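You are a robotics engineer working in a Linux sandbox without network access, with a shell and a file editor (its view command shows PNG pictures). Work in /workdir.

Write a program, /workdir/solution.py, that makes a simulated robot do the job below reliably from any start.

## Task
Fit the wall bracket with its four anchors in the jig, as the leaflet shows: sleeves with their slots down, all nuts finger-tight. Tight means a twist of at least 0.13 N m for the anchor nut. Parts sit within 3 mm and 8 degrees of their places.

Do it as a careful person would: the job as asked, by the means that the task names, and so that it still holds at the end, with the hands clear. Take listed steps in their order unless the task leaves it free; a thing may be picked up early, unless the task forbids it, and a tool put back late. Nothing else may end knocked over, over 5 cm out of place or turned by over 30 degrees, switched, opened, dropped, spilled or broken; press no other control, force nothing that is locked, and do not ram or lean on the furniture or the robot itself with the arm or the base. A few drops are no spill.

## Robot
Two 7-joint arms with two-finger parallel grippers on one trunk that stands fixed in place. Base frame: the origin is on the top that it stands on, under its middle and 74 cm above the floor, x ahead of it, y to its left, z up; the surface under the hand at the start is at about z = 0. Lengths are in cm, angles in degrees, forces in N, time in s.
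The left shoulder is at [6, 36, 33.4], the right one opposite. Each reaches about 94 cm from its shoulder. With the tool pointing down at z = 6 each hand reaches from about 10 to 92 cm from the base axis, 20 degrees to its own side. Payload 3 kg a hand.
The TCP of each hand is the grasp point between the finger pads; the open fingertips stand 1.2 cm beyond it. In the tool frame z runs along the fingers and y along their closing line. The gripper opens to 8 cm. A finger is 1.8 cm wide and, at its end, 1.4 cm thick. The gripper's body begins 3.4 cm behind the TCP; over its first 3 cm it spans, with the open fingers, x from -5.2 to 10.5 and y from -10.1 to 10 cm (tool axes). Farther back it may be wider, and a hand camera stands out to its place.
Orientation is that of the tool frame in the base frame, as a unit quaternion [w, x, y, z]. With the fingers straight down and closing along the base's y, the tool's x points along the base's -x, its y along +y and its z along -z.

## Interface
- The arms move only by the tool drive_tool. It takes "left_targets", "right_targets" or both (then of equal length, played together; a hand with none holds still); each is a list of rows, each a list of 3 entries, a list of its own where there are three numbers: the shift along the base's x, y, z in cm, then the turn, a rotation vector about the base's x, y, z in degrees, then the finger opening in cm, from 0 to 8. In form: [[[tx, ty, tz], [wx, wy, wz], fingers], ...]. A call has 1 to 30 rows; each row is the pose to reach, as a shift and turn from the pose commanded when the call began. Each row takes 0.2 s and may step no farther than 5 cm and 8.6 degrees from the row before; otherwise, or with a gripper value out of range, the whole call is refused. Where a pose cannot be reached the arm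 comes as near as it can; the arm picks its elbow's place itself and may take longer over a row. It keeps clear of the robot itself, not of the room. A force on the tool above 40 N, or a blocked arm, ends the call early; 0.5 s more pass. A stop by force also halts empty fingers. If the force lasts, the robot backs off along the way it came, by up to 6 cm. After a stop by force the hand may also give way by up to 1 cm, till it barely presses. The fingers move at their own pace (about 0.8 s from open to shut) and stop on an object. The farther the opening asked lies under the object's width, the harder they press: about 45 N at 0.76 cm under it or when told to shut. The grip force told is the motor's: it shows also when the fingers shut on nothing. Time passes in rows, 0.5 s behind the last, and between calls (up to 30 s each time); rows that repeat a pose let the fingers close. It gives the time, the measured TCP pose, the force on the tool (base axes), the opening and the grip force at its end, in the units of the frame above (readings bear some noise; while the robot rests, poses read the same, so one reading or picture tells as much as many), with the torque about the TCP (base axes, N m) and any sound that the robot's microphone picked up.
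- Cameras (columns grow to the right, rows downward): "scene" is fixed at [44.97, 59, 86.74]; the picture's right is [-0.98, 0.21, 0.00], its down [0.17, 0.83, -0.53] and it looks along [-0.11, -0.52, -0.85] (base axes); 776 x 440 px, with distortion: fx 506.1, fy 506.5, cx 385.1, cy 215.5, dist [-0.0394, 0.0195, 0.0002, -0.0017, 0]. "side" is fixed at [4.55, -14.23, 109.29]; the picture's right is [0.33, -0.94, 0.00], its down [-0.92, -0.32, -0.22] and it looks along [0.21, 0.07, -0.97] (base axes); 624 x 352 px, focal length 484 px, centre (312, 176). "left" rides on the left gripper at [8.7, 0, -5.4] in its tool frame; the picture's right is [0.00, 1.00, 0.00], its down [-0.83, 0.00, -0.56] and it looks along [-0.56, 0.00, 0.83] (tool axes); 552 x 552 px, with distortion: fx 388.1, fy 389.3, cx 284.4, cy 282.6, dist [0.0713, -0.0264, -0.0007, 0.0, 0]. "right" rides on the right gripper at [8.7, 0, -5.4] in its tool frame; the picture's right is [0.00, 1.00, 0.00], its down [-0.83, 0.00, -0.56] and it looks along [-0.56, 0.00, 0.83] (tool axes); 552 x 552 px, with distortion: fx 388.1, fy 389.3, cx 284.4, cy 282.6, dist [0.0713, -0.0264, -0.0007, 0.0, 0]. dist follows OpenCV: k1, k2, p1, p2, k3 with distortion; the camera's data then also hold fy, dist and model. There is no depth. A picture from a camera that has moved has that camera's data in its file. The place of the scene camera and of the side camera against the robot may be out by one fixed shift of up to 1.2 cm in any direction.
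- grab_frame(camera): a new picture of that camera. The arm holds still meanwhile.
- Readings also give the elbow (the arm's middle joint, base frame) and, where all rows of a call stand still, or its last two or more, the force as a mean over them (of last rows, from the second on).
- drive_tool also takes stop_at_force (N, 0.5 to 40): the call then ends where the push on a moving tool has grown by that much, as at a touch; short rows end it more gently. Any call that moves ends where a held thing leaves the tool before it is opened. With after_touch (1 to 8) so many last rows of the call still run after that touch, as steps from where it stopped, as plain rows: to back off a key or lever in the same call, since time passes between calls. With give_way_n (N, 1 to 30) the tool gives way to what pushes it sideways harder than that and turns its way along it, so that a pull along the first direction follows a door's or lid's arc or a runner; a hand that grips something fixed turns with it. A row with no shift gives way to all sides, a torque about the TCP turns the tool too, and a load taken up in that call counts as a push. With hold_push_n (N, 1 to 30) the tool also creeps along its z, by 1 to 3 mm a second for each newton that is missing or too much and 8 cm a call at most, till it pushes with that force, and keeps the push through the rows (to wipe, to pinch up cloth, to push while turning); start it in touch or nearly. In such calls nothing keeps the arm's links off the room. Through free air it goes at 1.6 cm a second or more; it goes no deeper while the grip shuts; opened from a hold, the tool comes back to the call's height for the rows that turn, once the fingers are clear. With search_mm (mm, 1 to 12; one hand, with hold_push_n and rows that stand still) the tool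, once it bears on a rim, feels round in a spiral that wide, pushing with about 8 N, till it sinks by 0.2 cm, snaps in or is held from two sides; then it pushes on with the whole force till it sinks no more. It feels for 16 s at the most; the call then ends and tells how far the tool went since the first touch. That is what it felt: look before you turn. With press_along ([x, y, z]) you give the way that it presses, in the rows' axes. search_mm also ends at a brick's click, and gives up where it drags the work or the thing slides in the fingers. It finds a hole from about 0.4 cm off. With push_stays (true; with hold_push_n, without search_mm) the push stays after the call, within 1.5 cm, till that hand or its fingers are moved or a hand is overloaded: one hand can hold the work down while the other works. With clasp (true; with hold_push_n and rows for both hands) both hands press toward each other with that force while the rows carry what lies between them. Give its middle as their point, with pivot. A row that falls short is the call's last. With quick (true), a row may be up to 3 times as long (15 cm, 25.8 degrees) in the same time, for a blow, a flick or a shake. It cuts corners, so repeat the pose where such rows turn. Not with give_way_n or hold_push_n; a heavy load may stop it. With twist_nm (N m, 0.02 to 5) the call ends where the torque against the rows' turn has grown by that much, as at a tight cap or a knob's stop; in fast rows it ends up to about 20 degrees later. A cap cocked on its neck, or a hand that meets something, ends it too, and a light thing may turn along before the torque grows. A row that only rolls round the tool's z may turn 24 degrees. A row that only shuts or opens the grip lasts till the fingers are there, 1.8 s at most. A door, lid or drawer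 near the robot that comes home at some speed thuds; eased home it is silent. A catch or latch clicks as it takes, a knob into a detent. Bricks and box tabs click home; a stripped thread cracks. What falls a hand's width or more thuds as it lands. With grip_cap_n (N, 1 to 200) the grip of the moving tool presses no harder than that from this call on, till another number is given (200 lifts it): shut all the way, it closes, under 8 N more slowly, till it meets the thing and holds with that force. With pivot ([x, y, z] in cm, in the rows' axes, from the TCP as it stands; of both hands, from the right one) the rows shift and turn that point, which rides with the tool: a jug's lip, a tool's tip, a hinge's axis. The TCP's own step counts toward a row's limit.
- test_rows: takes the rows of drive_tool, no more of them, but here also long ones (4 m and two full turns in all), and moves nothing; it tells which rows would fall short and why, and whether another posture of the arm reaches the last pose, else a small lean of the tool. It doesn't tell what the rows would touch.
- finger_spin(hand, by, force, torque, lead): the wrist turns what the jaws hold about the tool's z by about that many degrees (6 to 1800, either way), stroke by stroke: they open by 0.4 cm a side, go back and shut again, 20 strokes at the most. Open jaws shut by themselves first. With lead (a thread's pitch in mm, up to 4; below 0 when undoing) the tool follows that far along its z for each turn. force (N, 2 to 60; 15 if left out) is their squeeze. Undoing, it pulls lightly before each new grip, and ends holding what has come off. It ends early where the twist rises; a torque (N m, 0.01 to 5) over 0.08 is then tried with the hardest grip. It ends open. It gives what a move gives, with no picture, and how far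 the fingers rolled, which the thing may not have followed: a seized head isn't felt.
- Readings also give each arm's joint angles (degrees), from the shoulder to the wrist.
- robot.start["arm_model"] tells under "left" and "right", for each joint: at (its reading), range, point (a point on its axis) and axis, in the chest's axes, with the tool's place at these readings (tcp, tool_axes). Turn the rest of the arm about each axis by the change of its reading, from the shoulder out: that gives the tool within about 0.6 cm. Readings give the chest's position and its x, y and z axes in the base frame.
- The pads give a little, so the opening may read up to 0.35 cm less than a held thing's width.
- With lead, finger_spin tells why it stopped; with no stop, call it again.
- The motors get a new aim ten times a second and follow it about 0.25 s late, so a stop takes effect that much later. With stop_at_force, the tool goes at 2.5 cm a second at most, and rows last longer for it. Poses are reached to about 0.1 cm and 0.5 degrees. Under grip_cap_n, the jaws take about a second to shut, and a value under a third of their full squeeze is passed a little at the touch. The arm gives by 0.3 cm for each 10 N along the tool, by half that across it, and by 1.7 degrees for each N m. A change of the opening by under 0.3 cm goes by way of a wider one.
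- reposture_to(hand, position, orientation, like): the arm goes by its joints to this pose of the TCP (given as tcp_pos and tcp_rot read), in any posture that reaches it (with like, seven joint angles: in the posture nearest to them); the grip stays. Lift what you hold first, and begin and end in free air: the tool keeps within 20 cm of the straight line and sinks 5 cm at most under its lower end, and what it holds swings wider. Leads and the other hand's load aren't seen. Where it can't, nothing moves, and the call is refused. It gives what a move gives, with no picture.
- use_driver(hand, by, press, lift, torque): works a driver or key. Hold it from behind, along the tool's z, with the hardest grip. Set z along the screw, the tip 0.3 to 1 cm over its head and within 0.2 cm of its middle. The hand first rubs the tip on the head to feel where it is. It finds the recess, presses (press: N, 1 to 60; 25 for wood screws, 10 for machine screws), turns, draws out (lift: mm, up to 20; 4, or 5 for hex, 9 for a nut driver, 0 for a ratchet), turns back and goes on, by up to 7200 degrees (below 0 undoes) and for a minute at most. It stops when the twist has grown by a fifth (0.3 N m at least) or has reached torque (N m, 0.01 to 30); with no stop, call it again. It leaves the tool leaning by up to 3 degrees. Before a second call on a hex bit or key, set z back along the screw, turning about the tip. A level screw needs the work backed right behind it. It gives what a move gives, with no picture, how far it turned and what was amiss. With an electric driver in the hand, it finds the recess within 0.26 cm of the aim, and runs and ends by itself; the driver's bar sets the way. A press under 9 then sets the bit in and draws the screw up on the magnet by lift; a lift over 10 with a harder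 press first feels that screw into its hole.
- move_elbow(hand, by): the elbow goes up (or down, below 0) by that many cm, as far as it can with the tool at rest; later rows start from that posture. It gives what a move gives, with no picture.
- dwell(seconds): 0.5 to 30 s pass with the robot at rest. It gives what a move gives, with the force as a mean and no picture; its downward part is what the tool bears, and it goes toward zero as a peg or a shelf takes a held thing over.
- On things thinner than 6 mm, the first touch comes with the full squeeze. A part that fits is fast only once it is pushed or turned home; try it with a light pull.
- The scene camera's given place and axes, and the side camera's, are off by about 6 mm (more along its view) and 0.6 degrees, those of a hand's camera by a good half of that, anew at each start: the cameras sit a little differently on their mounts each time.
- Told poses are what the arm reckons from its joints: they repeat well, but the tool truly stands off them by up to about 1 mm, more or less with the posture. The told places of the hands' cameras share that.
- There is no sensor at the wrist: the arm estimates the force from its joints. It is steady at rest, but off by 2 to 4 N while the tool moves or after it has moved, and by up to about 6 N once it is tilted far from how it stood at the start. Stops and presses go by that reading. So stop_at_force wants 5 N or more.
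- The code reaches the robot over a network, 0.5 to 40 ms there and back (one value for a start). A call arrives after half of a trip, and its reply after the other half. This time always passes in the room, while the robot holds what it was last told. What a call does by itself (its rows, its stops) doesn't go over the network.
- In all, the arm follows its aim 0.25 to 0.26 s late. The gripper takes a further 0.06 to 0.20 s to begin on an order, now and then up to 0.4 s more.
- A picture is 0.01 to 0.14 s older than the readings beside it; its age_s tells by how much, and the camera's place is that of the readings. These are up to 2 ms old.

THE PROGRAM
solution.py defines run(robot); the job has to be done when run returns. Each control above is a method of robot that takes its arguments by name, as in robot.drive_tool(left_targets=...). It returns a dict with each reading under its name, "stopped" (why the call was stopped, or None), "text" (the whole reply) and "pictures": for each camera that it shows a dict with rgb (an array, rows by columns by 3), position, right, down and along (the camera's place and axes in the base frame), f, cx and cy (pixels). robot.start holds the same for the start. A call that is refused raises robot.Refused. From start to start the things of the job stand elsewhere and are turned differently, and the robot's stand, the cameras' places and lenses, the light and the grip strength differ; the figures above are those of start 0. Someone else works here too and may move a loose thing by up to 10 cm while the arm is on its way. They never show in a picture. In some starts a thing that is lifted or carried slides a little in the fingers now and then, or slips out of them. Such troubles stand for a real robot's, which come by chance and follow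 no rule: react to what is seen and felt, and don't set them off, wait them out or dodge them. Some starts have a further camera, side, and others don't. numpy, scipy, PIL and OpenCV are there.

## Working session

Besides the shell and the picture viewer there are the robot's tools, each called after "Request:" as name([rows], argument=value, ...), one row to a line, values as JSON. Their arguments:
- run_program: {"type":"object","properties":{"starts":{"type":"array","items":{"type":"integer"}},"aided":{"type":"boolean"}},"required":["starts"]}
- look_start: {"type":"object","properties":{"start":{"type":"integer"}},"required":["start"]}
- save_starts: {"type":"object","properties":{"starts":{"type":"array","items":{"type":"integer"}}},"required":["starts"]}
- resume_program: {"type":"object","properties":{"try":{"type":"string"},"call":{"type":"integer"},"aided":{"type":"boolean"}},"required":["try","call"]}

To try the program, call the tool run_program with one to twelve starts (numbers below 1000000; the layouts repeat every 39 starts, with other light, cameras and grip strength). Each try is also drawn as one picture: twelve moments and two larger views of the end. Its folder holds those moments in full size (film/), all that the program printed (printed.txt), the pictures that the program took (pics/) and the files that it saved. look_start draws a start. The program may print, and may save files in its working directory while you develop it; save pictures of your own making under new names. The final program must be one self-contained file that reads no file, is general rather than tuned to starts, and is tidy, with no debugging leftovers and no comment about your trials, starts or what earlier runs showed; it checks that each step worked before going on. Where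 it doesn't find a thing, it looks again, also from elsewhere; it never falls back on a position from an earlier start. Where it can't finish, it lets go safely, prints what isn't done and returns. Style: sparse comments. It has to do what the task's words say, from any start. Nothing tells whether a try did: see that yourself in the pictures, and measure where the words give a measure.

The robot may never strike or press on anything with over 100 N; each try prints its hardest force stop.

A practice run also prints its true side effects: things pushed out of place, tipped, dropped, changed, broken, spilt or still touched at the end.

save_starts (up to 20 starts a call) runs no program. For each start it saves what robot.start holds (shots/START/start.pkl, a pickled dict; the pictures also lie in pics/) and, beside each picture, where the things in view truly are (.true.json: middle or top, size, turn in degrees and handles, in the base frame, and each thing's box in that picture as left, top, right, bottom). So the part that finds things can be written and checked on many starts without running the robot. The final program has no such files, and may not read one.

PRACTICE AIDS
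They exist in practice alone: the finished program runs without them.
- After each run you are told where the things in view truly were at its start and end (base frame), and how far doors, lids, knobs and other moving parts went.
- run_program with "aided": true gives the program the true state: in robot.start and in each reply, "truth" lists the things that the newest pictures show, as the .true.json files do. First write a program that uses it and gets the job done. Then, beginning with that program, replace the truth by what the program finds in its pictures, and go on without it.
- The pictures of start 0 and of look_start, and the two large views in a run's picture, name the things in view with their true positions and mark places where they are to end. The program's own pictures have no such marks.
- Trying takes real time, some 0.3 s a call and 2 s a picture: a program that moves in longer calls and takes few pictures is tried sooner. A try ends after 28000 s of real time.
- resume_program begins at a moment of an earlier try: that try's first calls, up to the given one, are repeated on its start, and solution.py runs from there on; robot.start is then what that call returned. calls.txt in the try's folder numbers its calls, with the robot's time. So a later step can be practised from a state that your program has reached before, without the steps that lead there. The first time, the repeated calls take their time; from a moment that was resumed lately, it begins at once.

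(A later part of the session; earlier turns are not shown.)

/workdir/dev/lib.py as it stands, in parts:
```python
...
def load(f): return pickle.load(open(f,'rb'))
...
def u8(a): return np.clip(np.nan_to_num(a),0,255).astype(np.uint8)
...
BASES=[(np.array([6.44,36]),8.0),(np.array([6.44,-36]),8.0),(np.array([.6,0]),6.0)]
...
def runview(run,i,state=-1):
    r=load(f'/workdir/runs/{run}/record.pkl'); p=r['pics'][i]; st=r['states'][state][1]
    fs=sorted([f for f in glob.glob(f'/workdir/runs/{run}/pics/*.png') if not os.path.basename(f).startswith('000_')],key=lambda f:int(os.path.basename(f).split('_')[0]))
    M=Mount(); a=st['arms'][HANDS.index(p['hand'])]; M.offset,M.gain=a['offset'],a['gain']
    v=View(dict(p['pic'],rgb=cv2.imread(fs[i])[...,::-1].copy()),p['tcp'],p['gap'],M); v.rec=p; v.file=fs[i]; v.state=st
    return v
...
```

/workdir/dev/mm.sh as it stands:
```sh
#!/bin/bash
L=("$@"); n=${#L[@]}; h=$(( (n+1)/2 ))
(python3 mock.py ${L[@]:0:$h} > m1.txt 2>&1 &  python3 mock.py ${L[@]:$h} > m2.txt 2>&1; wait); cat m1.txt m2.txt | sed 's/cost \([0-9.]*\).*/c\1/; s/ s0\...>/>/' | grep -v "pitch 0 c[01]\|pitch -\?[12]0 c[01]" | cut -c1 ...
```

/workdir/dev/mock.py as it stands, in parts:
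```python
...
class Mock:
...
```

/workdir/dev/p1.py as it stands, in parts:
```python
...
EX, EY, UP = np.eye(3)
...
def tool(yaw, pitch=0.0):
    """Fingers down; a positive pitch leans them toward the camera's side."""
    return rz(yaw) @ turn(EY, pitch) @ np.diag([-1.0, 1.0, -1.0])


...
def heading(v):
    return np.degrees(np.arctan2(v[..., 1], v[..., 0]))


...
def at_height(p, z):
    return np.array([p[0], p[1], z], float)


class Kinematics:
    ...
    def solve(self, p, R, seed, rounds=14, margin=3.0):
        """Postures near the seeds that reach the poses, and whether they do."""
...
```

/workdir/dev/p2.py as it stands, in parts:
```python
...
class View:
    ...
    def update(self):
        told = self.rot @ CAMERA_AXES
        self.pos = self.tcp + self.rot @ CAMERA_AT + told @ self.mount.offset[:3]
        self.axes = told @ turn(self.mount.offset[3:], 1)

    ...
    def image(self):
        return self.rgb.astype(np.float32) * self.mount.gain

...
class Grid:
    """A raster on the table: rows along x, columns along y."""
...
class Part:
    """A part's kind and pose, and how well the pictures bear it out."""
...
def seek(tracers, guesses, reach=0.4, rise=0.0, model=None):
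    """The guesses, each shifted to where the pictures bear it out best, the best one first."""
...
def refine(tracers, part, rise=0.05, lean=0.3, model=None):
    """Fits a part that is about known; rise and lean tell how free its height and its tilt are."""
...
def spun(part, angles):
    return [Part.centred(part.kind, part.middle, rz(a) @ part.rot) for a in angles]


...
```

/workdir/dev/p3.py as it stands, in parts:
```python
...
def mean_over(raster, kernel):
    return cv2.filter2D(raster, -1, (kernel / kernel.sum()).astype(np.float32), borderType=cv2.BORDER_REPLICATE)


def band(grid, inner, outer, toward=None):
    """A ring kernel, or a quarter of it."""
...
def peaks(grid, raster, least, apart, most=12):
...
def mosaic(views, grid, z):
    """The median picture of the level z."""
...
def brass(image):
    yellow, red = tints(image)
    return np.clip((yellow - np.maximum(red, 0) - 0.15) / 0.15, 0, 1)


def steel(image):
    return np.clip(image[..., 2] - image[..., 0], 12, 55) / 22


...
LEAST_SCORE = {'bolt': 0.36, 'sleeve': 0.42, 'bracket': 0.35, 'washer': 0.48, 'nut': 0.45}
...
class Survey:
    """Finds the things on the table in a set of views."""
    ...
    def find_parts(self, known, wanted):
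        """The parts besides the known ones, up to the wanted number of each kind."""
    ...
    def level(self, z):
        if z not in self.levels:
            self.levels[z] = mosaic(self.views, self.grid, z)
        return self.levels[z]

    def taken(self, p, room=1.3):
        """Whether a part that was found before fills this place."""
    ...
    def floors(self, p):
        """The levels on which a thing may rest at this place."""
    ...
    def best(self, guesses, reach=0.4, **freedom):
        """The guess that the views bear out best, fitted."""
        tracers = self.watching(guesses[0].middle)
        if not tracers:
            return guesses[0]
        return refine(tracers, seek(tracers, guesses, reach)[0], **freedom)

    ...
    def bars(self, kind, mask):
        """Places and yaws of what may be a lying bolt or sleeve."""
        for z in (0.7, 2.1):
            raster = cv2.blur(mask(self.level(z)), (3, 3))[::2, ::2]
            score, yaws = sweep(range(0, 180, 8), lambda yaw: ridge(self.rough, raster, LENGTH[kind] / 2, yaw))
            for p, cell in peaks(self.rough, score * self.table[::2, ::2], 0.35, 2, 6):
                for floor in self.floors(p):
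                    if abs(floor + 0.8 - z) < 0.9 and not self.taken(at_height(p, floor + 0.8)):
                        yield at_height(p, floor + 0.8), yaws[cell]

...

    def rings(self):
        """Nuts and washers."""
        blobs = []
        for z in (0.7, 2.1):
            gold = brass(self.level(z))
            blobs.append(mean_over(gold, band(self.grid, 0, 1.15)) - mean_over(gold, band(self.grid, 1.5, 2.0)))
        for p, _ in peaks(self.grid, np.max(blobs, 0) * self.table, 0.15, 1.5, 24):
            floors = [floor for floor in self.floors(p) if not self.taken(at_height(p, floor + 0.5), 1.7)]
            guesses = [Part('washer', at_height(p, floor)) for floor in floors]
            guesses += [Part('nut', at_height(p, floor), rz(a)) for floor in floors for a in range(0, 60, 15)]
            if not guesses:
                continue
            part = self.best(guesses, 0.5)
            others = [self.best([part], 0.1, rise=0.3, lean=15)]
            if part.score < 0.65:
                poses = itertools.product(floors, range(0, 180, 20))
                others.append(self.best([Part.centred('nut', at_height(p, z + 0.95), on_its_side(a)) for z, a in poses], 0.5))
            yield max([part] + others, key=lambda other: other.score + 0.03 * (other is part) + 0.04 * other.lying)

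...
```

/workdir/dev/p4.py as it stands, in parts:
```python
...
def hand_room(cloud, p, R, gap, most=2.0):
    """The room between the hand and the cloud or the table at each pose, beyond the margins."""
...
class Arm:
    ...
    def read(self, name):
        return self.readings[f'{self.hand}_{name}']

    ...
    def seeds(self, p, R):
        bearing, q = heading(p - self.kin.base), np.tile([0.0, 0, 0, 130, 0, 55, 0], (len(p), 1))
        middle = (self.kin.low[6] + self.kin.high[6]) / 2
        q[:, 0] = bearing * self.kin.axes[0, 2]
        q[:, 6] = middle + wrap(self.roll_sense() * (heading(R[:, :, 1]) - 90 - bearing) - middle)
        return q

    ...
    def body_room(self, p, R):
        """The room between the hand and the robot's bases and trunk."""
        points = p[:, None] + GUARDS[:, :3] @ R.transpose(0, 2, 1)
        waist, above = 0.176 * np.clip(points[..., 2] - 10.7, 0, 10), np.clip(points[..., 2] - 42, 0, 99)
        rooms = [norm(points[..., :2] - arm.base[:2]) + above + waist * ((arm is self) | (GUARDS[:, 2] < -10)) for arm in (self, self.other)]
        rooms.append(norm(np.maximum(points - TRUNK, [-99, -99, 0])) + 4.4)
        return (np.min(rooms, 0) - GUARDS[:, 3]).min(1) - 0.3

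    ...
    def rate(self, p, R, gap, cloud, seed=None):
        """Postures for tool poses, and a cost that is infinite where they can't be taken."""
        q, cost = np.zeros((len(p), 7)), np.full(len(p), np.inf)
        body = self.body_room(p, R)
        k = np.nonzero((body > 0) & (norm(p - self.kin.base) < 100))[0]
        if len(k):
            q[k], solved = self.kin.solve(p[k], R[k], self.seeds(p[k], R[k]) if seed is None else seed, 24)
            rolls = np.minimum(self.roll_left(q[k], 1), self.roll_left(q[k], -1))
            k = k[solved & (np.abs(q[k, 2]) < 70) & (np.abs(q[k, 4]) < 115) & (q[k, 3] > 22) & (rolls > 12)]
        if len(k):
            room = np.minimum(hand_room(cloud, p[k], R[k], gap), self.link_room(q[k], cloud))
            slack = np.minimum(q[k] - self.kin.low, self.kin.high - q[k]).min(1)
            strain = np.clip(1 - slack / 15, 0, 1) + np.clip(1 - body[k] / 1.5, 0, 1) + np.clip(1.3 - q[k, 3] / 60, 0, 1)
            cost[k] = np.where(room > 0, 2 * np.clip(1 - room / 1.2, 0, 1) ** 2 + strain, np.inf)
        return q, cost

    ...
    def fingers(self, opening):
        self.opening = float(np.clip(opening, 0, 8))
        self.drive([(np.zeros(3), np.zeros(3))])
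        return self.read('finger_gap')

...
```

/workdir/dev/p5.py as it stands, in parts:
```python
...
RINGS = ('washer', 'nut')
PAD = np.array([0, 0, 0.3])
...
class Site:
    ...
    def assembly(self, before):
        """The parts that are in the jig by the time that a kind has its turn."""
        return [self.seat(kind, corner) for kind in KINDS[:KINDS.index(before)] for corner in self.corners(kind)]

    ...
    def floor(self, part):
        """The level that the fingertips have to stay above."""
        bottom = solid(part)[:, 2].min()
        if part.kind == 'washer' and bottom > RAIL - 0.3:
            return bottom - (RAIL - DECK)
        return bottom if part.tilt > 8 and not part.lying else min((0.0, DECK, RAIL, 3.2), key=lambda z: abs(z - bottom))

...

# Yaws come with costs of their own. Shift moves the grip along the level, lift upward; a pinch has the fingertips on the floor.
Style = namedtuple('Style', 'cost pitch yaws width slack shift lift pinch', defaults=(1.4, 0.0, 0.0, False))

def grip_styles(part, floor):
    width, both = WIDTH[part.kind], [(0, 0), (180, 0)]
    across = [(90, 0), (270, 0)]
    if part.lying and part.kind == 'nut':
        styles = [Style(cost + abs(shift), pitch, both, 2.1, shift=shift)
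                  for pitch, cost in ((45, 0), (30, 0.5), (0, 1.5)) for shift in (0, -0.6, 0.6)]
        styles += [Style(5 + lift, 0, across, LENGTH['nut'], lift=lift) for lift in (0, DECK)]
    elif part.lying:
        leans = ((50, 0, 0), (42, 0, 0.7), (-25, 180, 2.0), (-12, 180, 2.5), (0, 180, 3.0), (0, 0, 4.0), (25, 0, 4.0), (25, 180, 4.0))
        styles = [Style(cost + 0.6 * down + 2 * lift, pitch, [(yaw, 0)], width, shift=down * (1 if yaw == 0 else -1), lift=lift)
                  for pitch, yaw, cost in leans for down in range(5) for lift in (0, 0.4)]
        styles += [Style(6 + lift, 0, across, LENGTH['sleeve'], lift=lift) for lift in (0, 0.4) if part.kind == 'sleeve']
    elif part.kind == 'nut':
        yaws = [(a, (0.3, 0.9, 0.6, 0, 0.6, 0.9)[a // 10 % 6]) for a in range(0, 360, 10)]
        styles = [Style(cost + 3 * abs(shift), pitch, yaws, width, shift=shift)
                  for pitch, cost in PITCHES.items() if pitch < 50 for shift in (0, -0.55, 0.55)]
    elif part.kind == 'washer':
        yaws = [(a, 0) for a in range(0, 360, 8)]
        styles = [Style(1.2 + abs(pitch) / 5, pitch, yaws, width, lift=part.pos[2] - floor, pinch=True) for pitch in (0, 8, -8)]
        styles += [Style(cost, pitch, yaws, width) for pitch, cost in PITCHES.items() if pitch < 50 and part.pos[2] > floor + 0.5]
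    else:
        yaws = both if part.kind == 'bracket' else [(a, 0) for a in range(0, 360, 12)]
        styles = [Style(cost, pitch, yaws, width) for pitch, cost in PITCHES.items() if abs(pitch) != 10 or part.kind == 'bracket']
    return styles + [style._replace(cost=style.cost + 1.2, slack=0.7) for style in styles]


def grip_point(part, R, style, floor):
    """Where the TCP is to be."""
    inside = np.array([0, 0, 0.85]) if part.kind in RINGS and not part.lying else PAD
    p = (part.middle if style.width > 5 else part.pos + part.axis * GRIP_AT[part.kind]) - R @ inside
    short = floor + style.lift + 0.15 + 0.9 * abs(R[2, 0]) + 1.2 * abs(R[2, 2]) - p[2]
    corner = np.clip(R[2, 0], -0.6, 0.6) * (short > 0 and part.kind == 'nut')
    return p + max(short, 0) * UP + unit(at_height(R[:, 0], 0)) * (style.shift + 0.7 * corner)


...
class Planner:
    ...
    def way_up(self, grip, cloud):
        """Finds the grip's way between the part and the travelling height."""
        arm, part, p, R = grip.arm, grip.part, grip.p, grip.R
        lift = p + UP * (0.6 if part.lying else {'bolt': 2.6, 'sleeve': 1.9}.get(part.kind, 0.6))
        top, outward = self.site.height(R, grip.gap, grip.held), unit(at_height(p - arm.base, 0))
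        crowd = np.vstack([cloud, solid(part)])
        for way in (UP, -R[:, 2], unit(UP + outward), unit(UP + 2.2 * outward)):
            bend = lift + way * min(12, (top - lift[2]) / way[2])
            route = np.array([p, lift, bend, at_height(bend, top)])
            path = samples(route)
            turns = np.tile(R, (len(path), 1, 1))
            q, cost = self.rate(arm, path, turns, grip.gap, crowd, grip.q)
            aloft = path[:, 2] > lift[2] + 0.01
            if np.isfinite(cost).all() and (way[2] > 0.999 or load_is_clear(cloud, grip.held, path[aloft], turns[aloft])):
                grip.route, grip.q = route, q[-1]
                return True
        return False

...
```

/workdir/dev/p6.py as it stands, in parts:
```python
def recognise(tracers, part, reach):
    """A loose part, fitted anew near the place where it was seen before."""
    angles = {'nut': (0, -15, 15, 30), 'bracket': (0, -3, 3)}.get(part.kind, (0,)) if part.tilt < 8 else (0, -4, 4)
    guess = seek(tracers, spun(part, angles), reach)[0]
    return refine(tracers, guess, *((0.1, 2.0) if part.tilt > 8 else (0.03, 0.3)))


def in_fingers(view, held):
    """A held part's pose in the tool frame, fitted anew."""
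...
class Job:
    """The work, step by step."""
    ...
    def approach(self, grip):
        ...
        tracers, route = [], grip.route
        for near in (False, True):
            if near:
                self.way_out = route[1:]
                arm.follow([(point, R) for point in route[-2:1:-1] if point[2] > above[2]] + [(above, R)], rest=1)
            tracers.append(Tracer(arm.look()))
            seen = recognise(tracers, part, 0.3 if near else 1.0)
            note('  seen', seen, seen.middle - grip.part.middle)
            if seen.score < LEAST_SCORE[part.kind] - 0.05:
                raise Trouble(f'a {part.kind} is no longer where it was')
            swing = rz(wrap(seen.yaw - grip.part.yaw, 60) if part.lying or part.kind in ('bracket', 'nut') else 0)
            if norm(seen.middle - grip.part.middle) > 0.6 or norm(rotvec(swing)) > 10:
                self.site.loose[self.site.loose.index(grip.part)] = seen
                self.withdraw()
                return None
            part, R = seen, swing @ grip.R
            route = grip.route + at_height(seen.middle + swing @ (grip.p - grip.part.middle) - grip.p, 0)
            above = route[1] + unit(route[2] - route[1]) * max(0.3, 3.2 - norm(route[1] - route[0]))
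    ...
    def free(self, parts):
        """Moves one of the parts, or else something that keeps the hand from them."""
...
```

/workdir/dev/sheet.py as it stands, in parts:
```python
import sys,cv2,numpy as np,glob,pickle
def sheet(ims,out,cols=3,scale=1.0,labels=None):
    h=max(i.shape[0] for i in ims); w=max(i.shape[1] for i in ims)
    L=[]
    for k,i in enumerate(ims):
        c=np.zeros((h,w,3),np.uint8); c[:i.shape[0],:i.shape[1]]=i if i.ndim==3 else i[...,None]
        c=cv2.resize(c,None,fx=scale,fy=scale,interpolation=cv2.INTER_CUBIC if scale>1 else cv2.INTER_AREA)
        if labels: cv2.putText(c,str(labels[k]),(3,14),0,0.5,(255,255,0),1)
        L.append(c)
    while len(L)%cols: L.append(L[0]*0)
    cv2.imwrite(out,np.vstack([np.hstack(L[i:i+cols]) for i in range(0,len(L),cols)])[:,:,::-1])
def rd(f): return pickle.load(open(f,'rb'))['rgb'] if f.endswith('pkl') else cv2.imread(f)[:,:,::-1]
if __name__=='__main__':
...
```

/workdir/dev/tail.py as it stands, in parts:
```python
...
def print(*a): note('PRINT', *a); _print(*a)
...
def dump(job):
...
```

View /workdir/dev/v.png

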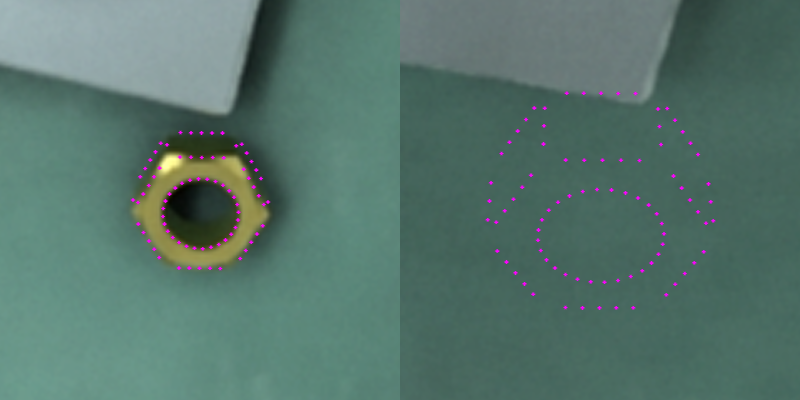

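```bash
cd /workdir/dev; python3 - <<'E'
from lib import *
r=load('../runs/014_start207/record.pkl'); T=[]
for p in r['pics']:
    for t in p['truth'] or []:
        if 'nut' in t['name'] and t['centre'] not in T: T.append(t['centre']); print(p['call'],t['centre'],t['tilt'])
V=[runview('014_start207',i,0) for i,p in enumerate(r['pics']) if 'survey' in p['by'] and p['call']<66]
g=Grid([-10,-75],[70,60],10); m=mosaic(V,g,0.5)
cv2.imwrite('v.png',u8(m*1.2)[::-1,::-1,::-1])
print([[ (p[0],p[1]) for p in d['loose'] if p[0]=='nut'] for t,d in r['states'][:3]])
E
python3 why.py 8 | cut -c1-220
```

```text
5 [24.3, -17.6, 0.5] 0
5 [33.1, -17.7, 0.5] 0
5 [27.9, -10.6, 1.7] 0
71 [26.2, -22.8, 0.5] 0
76 [25.8, -23.1, 0.5] 0
115 [27.9, -10.5, 13.6] 1
128 [43.0, 19.0, 0.5] 0
[[('nut', array([ 24.29, -17.56,  -0.09])), ('nut', array([ 33.15, -17.64,  -0.07])), ('nut', array([ 27.9 , -10.53,   1.14]))], [('nut', array([ 25.81, -23.06,  -0.03])), ('nut', array([ 24.31, -17.59,  -0.07])), ('nut', array([ 27.9 , -10.51,   1.15]))], [('nut', array([ 25.81, -23.06,  -0.03])), ('nut', array([ 24.31, -17.59,  -0.07])), ('nut', array([43.13, 19.06,  0.  ]))]]
===== 8
Trying again: no hand can get at a sleeve
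WHY <sleeve [16.33 41.06  2.95] y0 t0 s0.50>
  (0.0, 0, 0, 1.57, 1.4, 0.0, 0.0, False) best room 2.00 (30 ok) | l body 0 ik 0 link 0 rate 0 way 0 ins 0 dep 0 | r body 0 ik 0 link 0 rate 0 way 0 ins 0 dep 0
  (1.0, 20, 0, 1.57, 1.4, 0.0, 0.0, False) best room 2.00 (30 ok) | l body 0 ik 0 link 0 rate 0 way 0 ins 0 dep 0 | r body 0 ik 0 link 0 rate 0 way 0 ins 0 dep 0
  (1.2, -20, 0, 1.57, 1.4, 0.0, 0.0, False) best room 2.00 (30 ok) | l body 0 ik 0 link 0 rate 0 way 0 ins 0 dep 0 | r body 0 ik 0 link 0 rate 0 way 0 ins 0 dep 0
  (1.5, 30, 0, 1.57, 1.4, 0.0, 0.0, False) best room 2.00 (30 ok) | l body 0 ik 0 link 0 rate 0 way 0 ins 0 dep 0 | r body 0 ik 0 link 0 rate 0 way 0 ins 0 dep 0
  (2.0, 40, 0, 1.57, 1.4, 0.0, 0.0, False) best room 2.00 (30 ok) | l body 0 ik 0 link 0 rate 0 way 0 ins 0 dep 0 | r body 0 ik 0 link 0 rate 0 way 0 ins 0 dep 0
  (2.5, 48, 0, 1.57, 1.4, 0.0, 0.0, False) best room 2.00 (30 ok) | l body 0 ik 0 link 0 rate 0 way 0 ins 0 dep 0 | r body 0 ik 0 link 0 rate 0 way 0 ins 0 dep 0
  (3.0, 56, 0, 1.57, 1.4, 0.0, 0.0, False) best room 2.00 (23 ok) | l body 0 ik 0 link 0 rate 0 way 0 ins 0 dep 0 | r body 0 ik 0 link 0 rate 0 way 0 ins 0 dep 0
  (3.8, 65, 0, 1.57, 1.4, 0.0, 0.0, False) best room 1.82 (10 ok) | l body 0 ik 0 link 0 rate 0 way 0 ins 0 dep 0 | r body 0 ik 0 link 0 rate 0 way 0 ins 0 dep 0
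  (1.2, 0, 0, 1.57, 0.7, 0.0, 0.0, False) best room 2.00 (30 ok) | l body 0 ik 0 link 0 rate 0 way 0 ins 0 dep 0 | r body 0 ik 0 link 0 rate 0 way 0 ins 0 dep 0
  (2.2, 20, 0, 1.57, 0.7, 0.0, 0.0, False) best room 2.00 (30 ok) | l body 0 ik 0 link 0 rate 0 way 0 ins 0 dep 0 | r body 0 ik 0 link 0 rate 0 way 0 ins 0 dep 0
  (2.4, -20, 0, 1.57, 0.7, 0.0, 0.0, False) best room 2.00 (30 ok) | l body 0 ik 0 link 0 rate 0 way 0 ins 0 dep 0 | r body 0 ik 0 link 0 rate 0 way 0 ins 0 dep 0
  (2.7, 30, 0, 1.57, 0.7, 0.0, 0.0, False) best room 2.00 (30 ok) | l body 0 ik 0 link 0 rate 0 way 0 ins 0 dep 0 | r body 0 ik 0 link 0 rate 0 way 0 ins 0 dep 0
  (3.2, 40, 0, 1.57, 0.7, 0.0, 0.0, False) best room 2.00 (30 ok) | l body 0 ik 0 link 0 rate 0 way 0 ins 0 dep 0 | r body 0 ik 0 link 0 rate 0 way 0 ins 0 dep 0
  (3.7, 48, 0, 1.57, 0.7, 0.0, 0.0, False) best room 2.00 (30 ok) | l body 0 ik 0 link 0 rate 0 way 0 ins 0 dep 0 | r body 0 ik 0 link 0 rate 0 way 0 ins 0 dep 0
  (4.2, 56, 0, 1.57, 0.7, 0.0, 0.0, False) best room 2.00 (23 ok) | l body 0 ik 0 link 0 rate 0 way 0 ins 0 dep 0 | r body 0 ik 0 link 0 rate 0 way 0 ins 0 dep 0
  (5.0, 65, 0, 1.57, 0.7, 0.0, 0.0, False) best room 1.82 (10 ok) | l body 0 ik 0 link 0 rate 0 way 0 ins 0 dep 0 | r body 0 ik 0 link 0 rate 0 way 0 ins 0 dep 0
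```

View /workdir/dev/v.png

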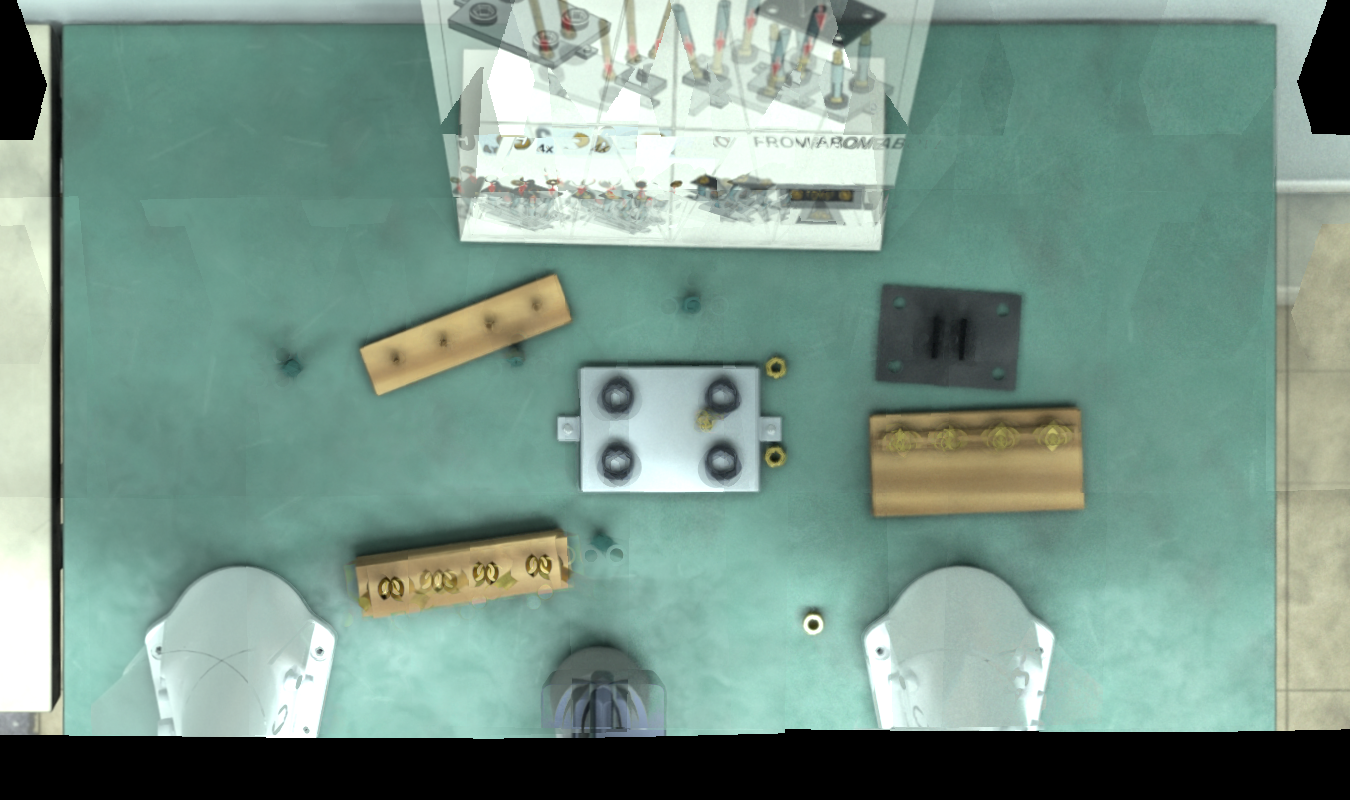

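```bash
cd /workdir/dev; python3 - <<'E'
s=open('p3.py').read()
s=s.replace('''            gold = brass(self.level(z))
''','''            gold = np.maximum(brass(self.level(z)), glare(self.level(z)))
''')
s=s.replace('''def steel(image):''','''def glare(image):
    return np.clip((image[..., 0] - 170) / 30, 0, 1)


def steel(image):''')
open('p3.py','w').write(s)
s=open('p6.py').read()
s=s.replace('''            if seen.score < LEAST_SCORE[part.kind] - 0.05:
''','''            if seen.score < LEAST_SCORE[part.kind] - 0.05 or seek(tracers[-1:], [seen], 0.1)[0].score < 0.22:
''')
open('p6.py','w').write(s)
E
cat > t_sv.py <<'E'
from lib import *
D=load('sites.pkl')
for run in sys.argv[1:]:
    r=load(f'../runs/{run}/record.pkl'); st=r['states'][0][1]
    V=[runview(run,i,0) for i,p in enumerate(r['pics']) if 'survey' in p['by'] and p['call']<=st['calls']]
    jig=st['jig']; t=time.time(); S=Survey(V,[-4,jig[1]-63],[66,jig[1]+63],jig,BASES); P=S.find_parts([],dict(bolt=4,sleeve=4,bracket=1,washer=4,nut=4))
    print(run,len(P),[(p.middle,round(p.score,2)) for p in P if p.kind=='nut'],round(time.time()-t))
    if len(P)==17: D.setdefault(int(run.split('start')[1])%39,dict(jig=jig,leaflet=S.leaflet,boards=S.boards,loose=[(p.kind,p.pos,p.rot,p.score) for p in P]))
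pickle.dump(D,open('sites.pkl','wb'))
E
python3 t_sv.py 014_start207; python3 - <<'E'
from mock import *
m=Mock(); job=Job(m); d=load('sites.pkl')[8]; site=job.site
site.jig,site.leaflet=d['jig'],d['leaflet']; site.boards.update(d['boards']); part=[Part(*p) for p in d['loose'] if p[0]=='sleeve' and p[1][0]<20][0]
cloud=site.cloud(parts=site.assembly('sleeve')); b=heading(part.pos-job.arms[0].base); print(b)
for pitch in (40,48,56,65,72):
  for shift in (0,-.6):
    st=Style(0,pitch,[],1.57,shift=shift); Y=np.arange(0,360,3.); R=np.array([tool(y,pitch) for y in Y]); p=np.array([grip_point(part,r,st,0) for r in R])
    for a in job.arms:
        body=a.body_room(p,R); k=body.argmax(); q,c=a.rate(p,R,2.3,cloud); qq,ok=a.kin.solve(p[k:k+1],R[k:k+1],a.seeds(p[k:k+1],R[k:k+1]),40)
        print(pitch,shift,a.hand,'yaw',Y[k],'body %.2f'%body[k],'room %.2f'%hand_room(cloud,p[k:k+1],R[k:k+1],2.3)[0],'ok',np.isfinite(c).sum(),qq[0],ok)
E
```

```text
014_start207 16 [(array([  7.66, -21.39,   0.43]), np.float64(0.8)), (array([ 24.29, -17.56,   0.41]), np.float64(0.77)), (array([ 33.15, -17.64,   0.43]), np.float64(0.75))] 10
27.018780496302934
40 0 left yaw 3.0 body -1.19 room 1.63 ok 0 [-42.81   2.95  24.67 171.   -15.8   43.15   0.95] [False]
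40 0 right yaw 357.0 body -1.76 room 1.63 ok 0 [67.   86.35 25.13 24.51 13.31 81.5  71.1 ] [False]
40 -0.6 left yaw 3.0 body -0.69 room 1.63 ok 0 [-67.16   4.9   47.42 171.   -19.84  43.93   4.01] [False]
40 -0.6 right yaw 357.0 body -1.31 room 1.63 ok 0 [64.95 82.81 25.53 31.53 13.01 78.68 70.19] [False]
48 0 left yaw 21.0 body -0.06 room 0.65 ok 0 [-32.15   7.61   7.58 171.    -4.45  49.24   1.23] [False]
48 0 right yaw 6.0 body -0.78 room 0.65 ok 0 [50.34 76.65 41.88 55.86 -0.2  75.8  66.31] [False]
48 -0.6 left yaw 21.0 body 0.53 room 0.65 ok 13 [-24.8    7.8    1.05 170.57  -2.82  49.63   0.09] [ True]
48 -0.6 right yaw 6.0 body -0.23 room 0.65 ok 0 [51.79 75.36 38.18 55.36  3.32 76.39 64.66] [False]
56 0 left yaw 27.0 body 0.25 room -0.30 ok 0 [-26.38  13.47  -0.15 165.99   0.49  56.53  -0.04] [ True]
56 0 right yaw 27.0 body 0.25 room -0.30 ok 0 [ 66.44  95.57  73.64   9.   -29.16 115.55  54.95] [False]
56 -0.6 left yaw 27.0 body 0.85 room -0.32 ok 0 [-26.34  13.83  -0.2  165.     0.5   57.16  -0.04] [ True]
56 -0.6 right yaw 27.0 body 0.85 room -0.32 ok 0 [ 66.59  94.57  34.64  10.61   1.48 115.08  52.92] [False]
65 0 left yaw 27.0 body 0.46 room -0.08 ok 0 [-26.33  20.41  -0.23 159.86   0.5   64.72  -0.09] [ True]
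65 0 right yaw 27.0 body 0.46 room -0.08 ok 0 [ 40.94  95.84  84.34  52.2  -33.65 103.58  68.56] [False]
65 -0.6 left yaw 27.0 body 1.06 room -0.09 ok 0 [-26.35  20.71  -0.22 158.88   0.48  65.4   -0.08] [ True]
65 -0.6 right yaw 27.0 body 1.06 room -0.09 ok 0 [ 60.23  92.95  41.53  21.72   0.74 114.51  55.16] [False]
72 0 left yaw 27.0 body 0.59 room -0.40 ok 0 [-26.32  25.82  -0.24 155.2    0.5   70.97  -0.12] [ True]
72 0 right yaw 27.0 body 0.59 room -0.40 ok 0 [ 55.78  96.    69.06  24.42 -14.98 114.61  61.27] [False]
72 -0.6 left yaw 27.0 body 1.19 room -0.40 ok 0 [-26.35  26.09  -0.23 154.21   0.48  71.69  -0.11] [ True]
72 -0.6 right yaw 27.0 body 1.19 room -0.40 ok 0 [ 61.19  94.82 101.94  12.76 -43.21 124.8   63.81] [False]
```

```bash
cd /workdir/dev; python3 - <<'E'
s=open('p3.py').read()
s=s.replace('''        for z in (0.7, 2.1):
            gold = np.maximum(brass(self.level(z)), glare(self.level(z)))
''','''        for mask, z in itertools.product((brass, glare), (0.7, 2.1)):
            gold = mask(self.level(z))
''')
open('p3.py','w').write(s)
s=open('p5.py').read()
s=s.replace('''if abs(pitch) != 10 or part.kind == 'bracket']
''','''if abs(pitch) != 10 or part.kind == 'bracket']
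        styles += [style._replace(cost=style.cost + 0.9, shift=-0.6) for style in styles if style.pitch >= 40 and part.kind != 'bracket']
''')
open('p5.py','w').write(s)
E
python3 t_sv.py 014_start207 014_start203 014_start202; G="." ./mm.sh 8 12
```

```text
014_start207 15 [(array([ 24.29, -17.56,   0.41]), np.float64(0.77)), (array([ 33.15, -17.64,   0.43]), np.float64(0.75))] 10
014_start203 16 [(array([ 15.73, -22.24,   0.47]), np.float64(0.81)), (array([32.91,  2.94,  0.44]), np.float64(0.77)), (array([19.37, 24.41,  0.41]), np.float64(0.73))] 12
014_start202 14 [(array([15.62, -4.23,  0.37]), np.float64(0.73))] 14
===== 8
Traceback (most recent call last):
  File "/workdir/dev/mock.py", line 56, in <module>
    print('=====',k); print(k,*simulate(D[k]))
                               ~~~~~~~~^^^^^^
  File "/workdir/dev/mock.py", line 40, in simulate
    try: job.assemble(); job.tighten(); res='ok'
         ~~~~~~~~~~~~^^
  File "p6.py", line 467, in assemble
    self.advance(kinds[0])
    ~~~~~~~~~~~~^^^^^^^^^^
  File "p6.py", line 426, in advance
    if blocking and self.free(blocking):
                    ~~~~~~~~~^^^^^^^^^^
  File "p6.py", line 393, in free
    if self.move_away(parts):
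       ~~~~~~~~~~~~~~^^^^^^^
  File "p6.py", line 387, in move_away
    if grip and self.pick(grip):
                ~~~~~~~~~^^^^^^
  File "p6.py", line 283, in pick
    part = self.approach(grip)
  File "/workdir/dev/mock.py", line 36, in approach
    def approach(grip): m.width=grip.width; return ap(grip)
                                                   ~~^^^^^^
  File "p6.py", line 262, in approach
    if seen.score < LEAST_SCORE[part.kind] - 0.05 or seek(tracers[-1:], [seen], 0.1)[0].score < 0.22:
                                                     ~~~~^^^^^^^^^^^^^^^^^^^^^^^^^^^
  File "p2.py", line 393, in seek
    scores = support(tracers, model or model_of(part), lambda x, view: (part.rot, part.pos), None, shifts)
  File "p2.py", line 352, in support
    R, t = place(x, tracer.view)
                    ^^^^^^^^^^^
AttributeError: 'NoneType' object has no attribute 'view'
===== 12
Traceback (most recent call last):
  File "/workdir/dev/mock.py", line 56, in <module>
    print('=====',k); print(k,*simulate(D[k]))
                                        ~^^^
KeyError: 12
```

```bash
cd /workdir/dev; python3 - <<'E'
s=open('p3.py').read()
a=s.index('        blobs = []\n'); b=s.index('            floors = [floor for floor in self.floors(p) if not self.taken(at_height(p, floor + 0.5), 1.7)]')
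s=s[:a]+'''        for p, _ in self.blobs(brass, 1.15, 0.15, 24) + self.blobs(glare, 1.05, 0.25, 8):
'''+s[b:]
s=s.replace('''    def rings(self):
''','''    def blobs(self, mask, radius, least, most):
        responses = []
        for raster in (mask(self.level(z)) for z in (0.7, 2.1)):
            outside = [mean_over(raster, band(self.grid, 1.5, 2.0, a)) for a in range(0, 360, 90)]
            responses.append(mean_over(raster, band(self.grid, 0, radius)) - (np.max if mask is glare else np.mean)(outside, 0))
        return peaks(self.grid, np.max(responses, 0) * self.table, least, 1.5, most)

    def rings(self):
''')
open('p3.py','w').write(s)
s=open('p6.py').read()
s=s.replace(" or seek(tracers[-1:], [seen], 0.1)[0].score < 0.22:",":")
s=s.replace('''    guess = seek(tracers, spun(part, angles), reach)[0]
    return refine(tracers, guess, *((0.1, 2.0) if part.tilt > 8 else (0.03, 0.3)))
''','''    guess = seek(tracers, spun(part, angles), reach)[0]
    seen = refine(tracers, guess, *((0.1, 2.0) if part.tilt > 8 else (0.03, 0.3)))
    seen.score = min(seen.score, seek(tracers[-1:], [seen], 0.1)[0].score + 0.15)
    return seen
''')
open('p6.py','w').write(s)
E
python3 t_sv.py 014_start207 014_start203 014_start202 014_start200; G="." ./mm.sh 8 12
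```

```text
014_start207 17 [(array([  7.66, -21.39,   0.43]), np.float64(0.8)), (array([ 24.29, -17.56,   0.41]), np.float64(0.77)), (array([ 33.15, -17.64,   0.43]), np.float64(0.75)), (array([ 27.9 , -10.53,   1.64]), np.float64(0.67))] 10
014_start203 17 [(array([ 15.73, -22.24,   0.47]), np.float64(0.81)), (array([13.78, 22.05,  0.45]), np.float64(0.79)), (array([32.91,  2.94,  0.44]), np.float64(0.77)), (array([19.37, 24.41,  0.41]), np.float64(0.73))] 10
014_start202 17 [(array([15.71,  4.29,  0.3 ]), np.float64(0.81)), (array([  4.23, -14.31,  -0.01]), np.float64(0.78)), (array([15.62, -4.23,  0.37]), np.float64(0.73)), (array([27.71,  1.83,  1.68]), np.float64(0.68))] 11
014_start200 17 [(array([21.25, 15.32,  0.38]), np.float64(0.78)), (array([8.75, 9.77, 0.43]), np.float64(0.74)), (array([52.55,  4.05,  0.37]), np.float64(0.74)), (array([34.43,  6.3 ,  0.44]), np.float64(0.73))] 10
===== 8
set aside nut [30.01 -4.03  1.58] pitch -10
pick right <bolt [24.09 49.07  5.83] y0 t0> yaw 72 pitch -20 c2.23
Trying again: no hand can get at a sleeve
8 FAIL  sim 196 calls 126 swings 23 cpu 8
===== 12
set aside nut [43.06 19.    1.42] pitch 0
pick left <nut [ 27.9  -10.53   1.64] y-4 t0> yaw -24 pitch 0 c2.62
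set aside nut [41.06 25.    1.42] pitch 0
pick left <washer [ 26.65 -45.06   2.08] y0 t0> yaw -88 pitch -20 c3.23
pick left <nut [  7.66 -21.39   0.43] y52 t0> yaw -128 pitch -20 c2.55
set aside nut [23.09 11.04  1.66] pitch -20
   MOCK unreachable [23.09 11.04 14.51] [-112.51   21.07  164.    174.     37.63   21.69 -102.55]
   MOCK unreachable [23.09 11.04 17.12] [-115.87   28.22  164.    174.     25.85   27.44  -93.04]
Trying again: no hand can get at a nut
12 FAIL  sim 774 calls 447 swings 44 cpu 18
```

```bash
cd /workdir/dev; python3 - <<'E'
s=open('p3.py').read()
s=s.replace('''            others = [self.best([part], 0.1, rise=0.3, lean=15)]
''','''            others = [free for free in [self.best([part], 0.1, rise=0.3, lean=15)] if free.tilt > 8 or free.pos[2] > part.pos[2] + 0.2]
''')
open('p3.py','w').write(s)
E
python3 why.py 8 | grep -v "l body 0" | cut -c1-200;  V=1 python3 mock.py 12 | grep -A26 "^pick left <nut \[  7" | cut -c1-190 | sed 's/\[0.0, 0.0, 0.0\]//'
```

```text
===== 8
Trying again: no hand can get at a sleeve
WHY <sleeve [16.33 41.06  2.95] y0 t0 s0.50>
  (3.4, 48, 0, 1.57, 1.4, -0.6, 0.0, False) best room 2.00 (30 ok) | l body 3 ik 3 link 3 rate 3 way 0 ins 0 dep 0 | r body 0 ik 0 link 0 rate 0 way 0 ins 0 dep 0
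  (4.6, 48, 0, 1.57, 0.7, -0.6, 0.0, False) best room 2.00 (30 ok) | l body 3 ik 3 link 3 rate 3 way 0 ins 0 dep 0 | r body 0 ik 0 link 0 rate 0 way 0 ins 0 dep 0
pick left <nut [  7.66 -21.39   0.43] y52 t0 s0.80> yaw -128 pitch -20 cost 2.55 [ 78.07  13.62   9.99 131.41  28.72  22.27 -65.98]
  call left drive_tool 610.7 [ 30.26 -12.2   20.39] 3.26  [  38.35    9.46   25.11  128.14   -5.83   43.42 -100.58] 
  call left reposture_to 612.5 [  7.69 -21.35  20.62] 3.26  [ 78.53   9.61   8.97 131.17  26.44  26.4  -63.28] 
  call left drive_tool 613.4 [  7.69 -21.35  17.35] 3.26  [ 78.29  13.61   9.77 131.4   28.83  22.3  -66.06] 
  test every row is in reach
  seen <nut [  7.66 -21.39   0.43] y52 t0 s0.90> [0. 0. 0.]
  call left drive_tool 614.9 [  7.69 -21.35   4.79] 3.26  [ 74.07  32.03  15.94 127.53  37.03   7.82 -77.58] 
  seen <nut [  7.66 -21.39   0.43] y52 t0 s0.90> [0. 0. 0.]
  call left drive_tool 616.2 [  7.69 -21.35   2.19] 3.26  [ 72.79  36.35  17.43 125.92  37.64   5.07 -79.49] 
  call left drive_tool 617.7 [  7.69 -21.35   1.59] 3.26  [ 72.5   37.36  17.75 125.51  37.7    4.46 -79.89] 
  call left drive_tool 618.4 [  7.69 -21.35   1.59] 1.86  [ 72.5   37.36  17.75 125.51  37.7    4.46 -79.89] 
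  call left drive_tool 620.5 [  7.69 -21.35  17.35] 1.86  [ 79.55  13.58   8.53 131.34  29.43  22.43 -66.48] 
set aside nut [23.09 11.04  1.66] pitch -20
  call left drive_tool 621.2 [  7.69 -21.35  20.85] 1.86  [ 80.12   9.32   7.35 131.1   26.77  26.79 -63.43] 
  call left reposture_to 623.7 [23.09 11.04 20.84] 1.86  [   3.34  -50.8    50.09  170.24   65.97   65.31 -118.01] 
  call left drive_tool 624.6 [23.09 11.04 17.34] 1.86  [   1.42  -43.91   56.18  171.02   71.94   58.12 -122.22] 
  call left drive_tool 625.9 [23.09 11.04  3.46] 1.86  [ -54.97  -24.35  118.93  162.42  102.44   37.69 -152.11] 
  call left drive_tool 628.4 [23.09 11.04  1.44] 1.86  [ -58.62  -30.52  123.9   160.62  107.63   41.91 -154.93] 
  call left drive_tool 629.1 [23.09 11.04  1.44] 2.66  [ -58.62  -30.52  123.9   160.62  107.63   41.91 -154.93] 
   MOCK unreachable [23.09 11.04 14.51] [-112.51   21.07  164.    174.     37.63   21.69 -102.55]
   MOCK unreachable [23.09 11.04 17.12] [-115.87   28.22  164.    174.     25.85   27.44  -93.04]
   MOCK unreachable [23.09 11.04 17.12] [-115.87   28.22  164.    174.     25.85   27.44  -93.04]
  call left drive_tool 631.2 [23.09 11.04 17.12] 2.66  [-115.87   28.22  164.    174.     25.85   27.44  -93.04] 
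pick right <nut [23.06 11.    0.5 ] y60 t0 s0.00> yaw -210 pitch 0 cost 0.95 [ 70.04   6.61   0.   137.14   0.    36.25 -79.96]
   MOCK unreachable [24.89 11.49 18.36] [-119.59   29.79  164.    174.     23.12   30.11  -86.59]
  call left drive_tool 635.9 [36.25 52.58 38.88] 2.66  [-164.     50.33  142.71  144.98  -23.21   78.23   13.98] 
  call left drive_tool 637.6 [28.5  62.82 42.  ] 2.66  [-164.     61.03  135.89  138.06  -37.6    93.41   38.23] 
```

```bash
cd /workdir/dev; python3 - <<'E'
s=open('p5.py').read()
s=s.replace("style._replace(cost=style.cost + 0.9, shift=-0.6) for style in styles if style.pitch >= 40 and part.kind != 'bracket']","style._replace(cost=style.cost + 0.9, back=0.65) for style in styles if style.pitch >= 30 and part.kind != 'bracket']")
s=s.replace('''# Yaws come with costs of their own. Shift moves the grip along the level, lift upward; a pinch has the fingertips on the floor.
Style = namedtuple('Style', 'cost pitch yaws width slack shift lift pinch', defaults=(1.4, 0.0, 0.0, False))''','''# Yaws come with costs of their own. Shift moves the grip along the level, lift upward, back along the fingers.
# A pinch has the fingertips on the floor.
Style = namedtuple('Style', 'cost pitch yaws width slack shift lift back pinch', defaults=(1.4, 0.0, 0.0, 0.0, False))''')
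s=s.replace("if part.kind in RINGS and not part.lying else PAD\n","if part.kind in RINGS and not part.lying else PAD + style.back * UP\n")
s=s.replace("lift = p + UP * (0.6 if part.lying else {'bolt': 2.6, 'sleeve': 1.9}.get(part.kind, 0.6))","lift = p + UP * (0.6 if part.lying or part.pos[2] < 0.6 else {'bolt': 2.6, 'sleeve': 1.9}.get(part.kind, 0.6))")
open('p5.py','w').write(s)
s=open('p4.py').read()
s=s.replace("k = k[solved & (np.abs(q[k, 2]) < 70) &","k = k[solved & (np.abs(q[k, 2]) < np.interp(q[k, 3], (160, 170), (60, 20))) &")
s=s.replace("+ np.clip(1.3 - q[k, 3] / 60, 0, 1)\n","+ np.clip(1.3 - q[k, 3] / 60, 0, 1)\n            strain += np.clip(np.abs(q[k, 2]) / 20 - 1, 0, 2)\n")
open('p4.py','w').write(s)
E
G="." ./mm.sh 8 12
```

```text
===== 8
set aside nut [30.01 -4.03  1.58] pitch -10
pick right <bolt [24.09 49.07  5.83] y0 t0> yaw 72 pitch -20 c2.23
pick left <sleeve [16.33 41.06  2.95] y0 t0> yaw 24 pitch 56 c6.81
set aside nut [30.01 -0.03  1.54] pitch -10
pick left <nut [ 15.73 -22.24   0.47] y17 t0> yaw -133 pitch 0 c3.59
8 ok sim 960 calls 550 swings 54 cpu 21
===== 12
set aside nut [43.06 19.    1.42] pitch 0
pick left <nut [ 27.9  -10.53   1.64] y-4 t0> yaw -24 pitch 0 c2.62
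set aside nut [41.06 25.    1.42] pitch 0
pick left <washer [ 26.65 -45.06   2.08] y0 t0> yaw -88 pitch -20 c3.23
pick left <nut [  7.66 -21.39   0.43] y52 t0> yaw -128 pitch -20 c2.55
set aside nut [22.95 11.    1.8 ] pitch -12
Trying again: no hand can get at a nut
12 FAIL  sim 767 calls 447 swings 44 cpu 22
```

```bash
cd /workdir/dev; python3 why.py 12 | cut -c1-200 | head -24; python3 mock.py 12 | grep "nut" | cut -c1-120
```

```text
===== 12
Trying again: no hand can get at a nut
WHY <nut [ 24.29 -17.56   0.41] y6 t0 s0.77>
  (5.3500000000000005, 48, 0, 1.86, 0.7, -0.55, 0.0, 0.0, False) best room 0.04 (1 ok) | l body 0 ik 0 link 0 rate 0 way 0 ins 0 dep 0 | r body 0 ik 0 link 0 rate 0 way 0 ins 0 dep 0
pick left <nut [ 33.15 -17.64   0.43] y43 t0 s0.75> yaw -77 pitch 0 cost 1.24 [ 63.15  23.67  -0.   116.12  -0.    40.2 
set aside nut [43.06 19.    1.42] pitch 0
pick left <nut [ 27.9  -10.53   1.64] y-4 t0 s0.67> yaw -24 pitch 0 cost 2.62 [ 64.79  12.02  -0.   134.68  -0.    33.29
set aside nut [41.06 25.    1.42] pitch 0
pick left <nut [43.06 19.    0.5 ] y90 t0 s0.00> yaw -180 pitch 0 cost 0.14 [  24.66   -6.8     0.01  154.42   -0.     3
pick left <nut [41.06 25.    0.5 ] y20 t0 s0.00> yaw -70 pitch 0 cost 0.08 [ 17.43 -13.34  -0.   161.59  -0.    31.75 -5
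pick left <nut [  7.66 -21.39   0.43] y52 t0 s0.80> yaw -128 pitch -20 cost 2.55 [ 78.07  13.62   9.99 131.41  28.72  22
set aside nut [22.95 11.    1.8 ] pitch -12
pick right <nut [23.06 11.    0.5 ] y-0 t0 s0.00> yaw -210 pitch 0 cost 0.95 [ 70.04   6.61   0.   137.14   0.    36.25 
Trying again: no hand can get at a nut
```

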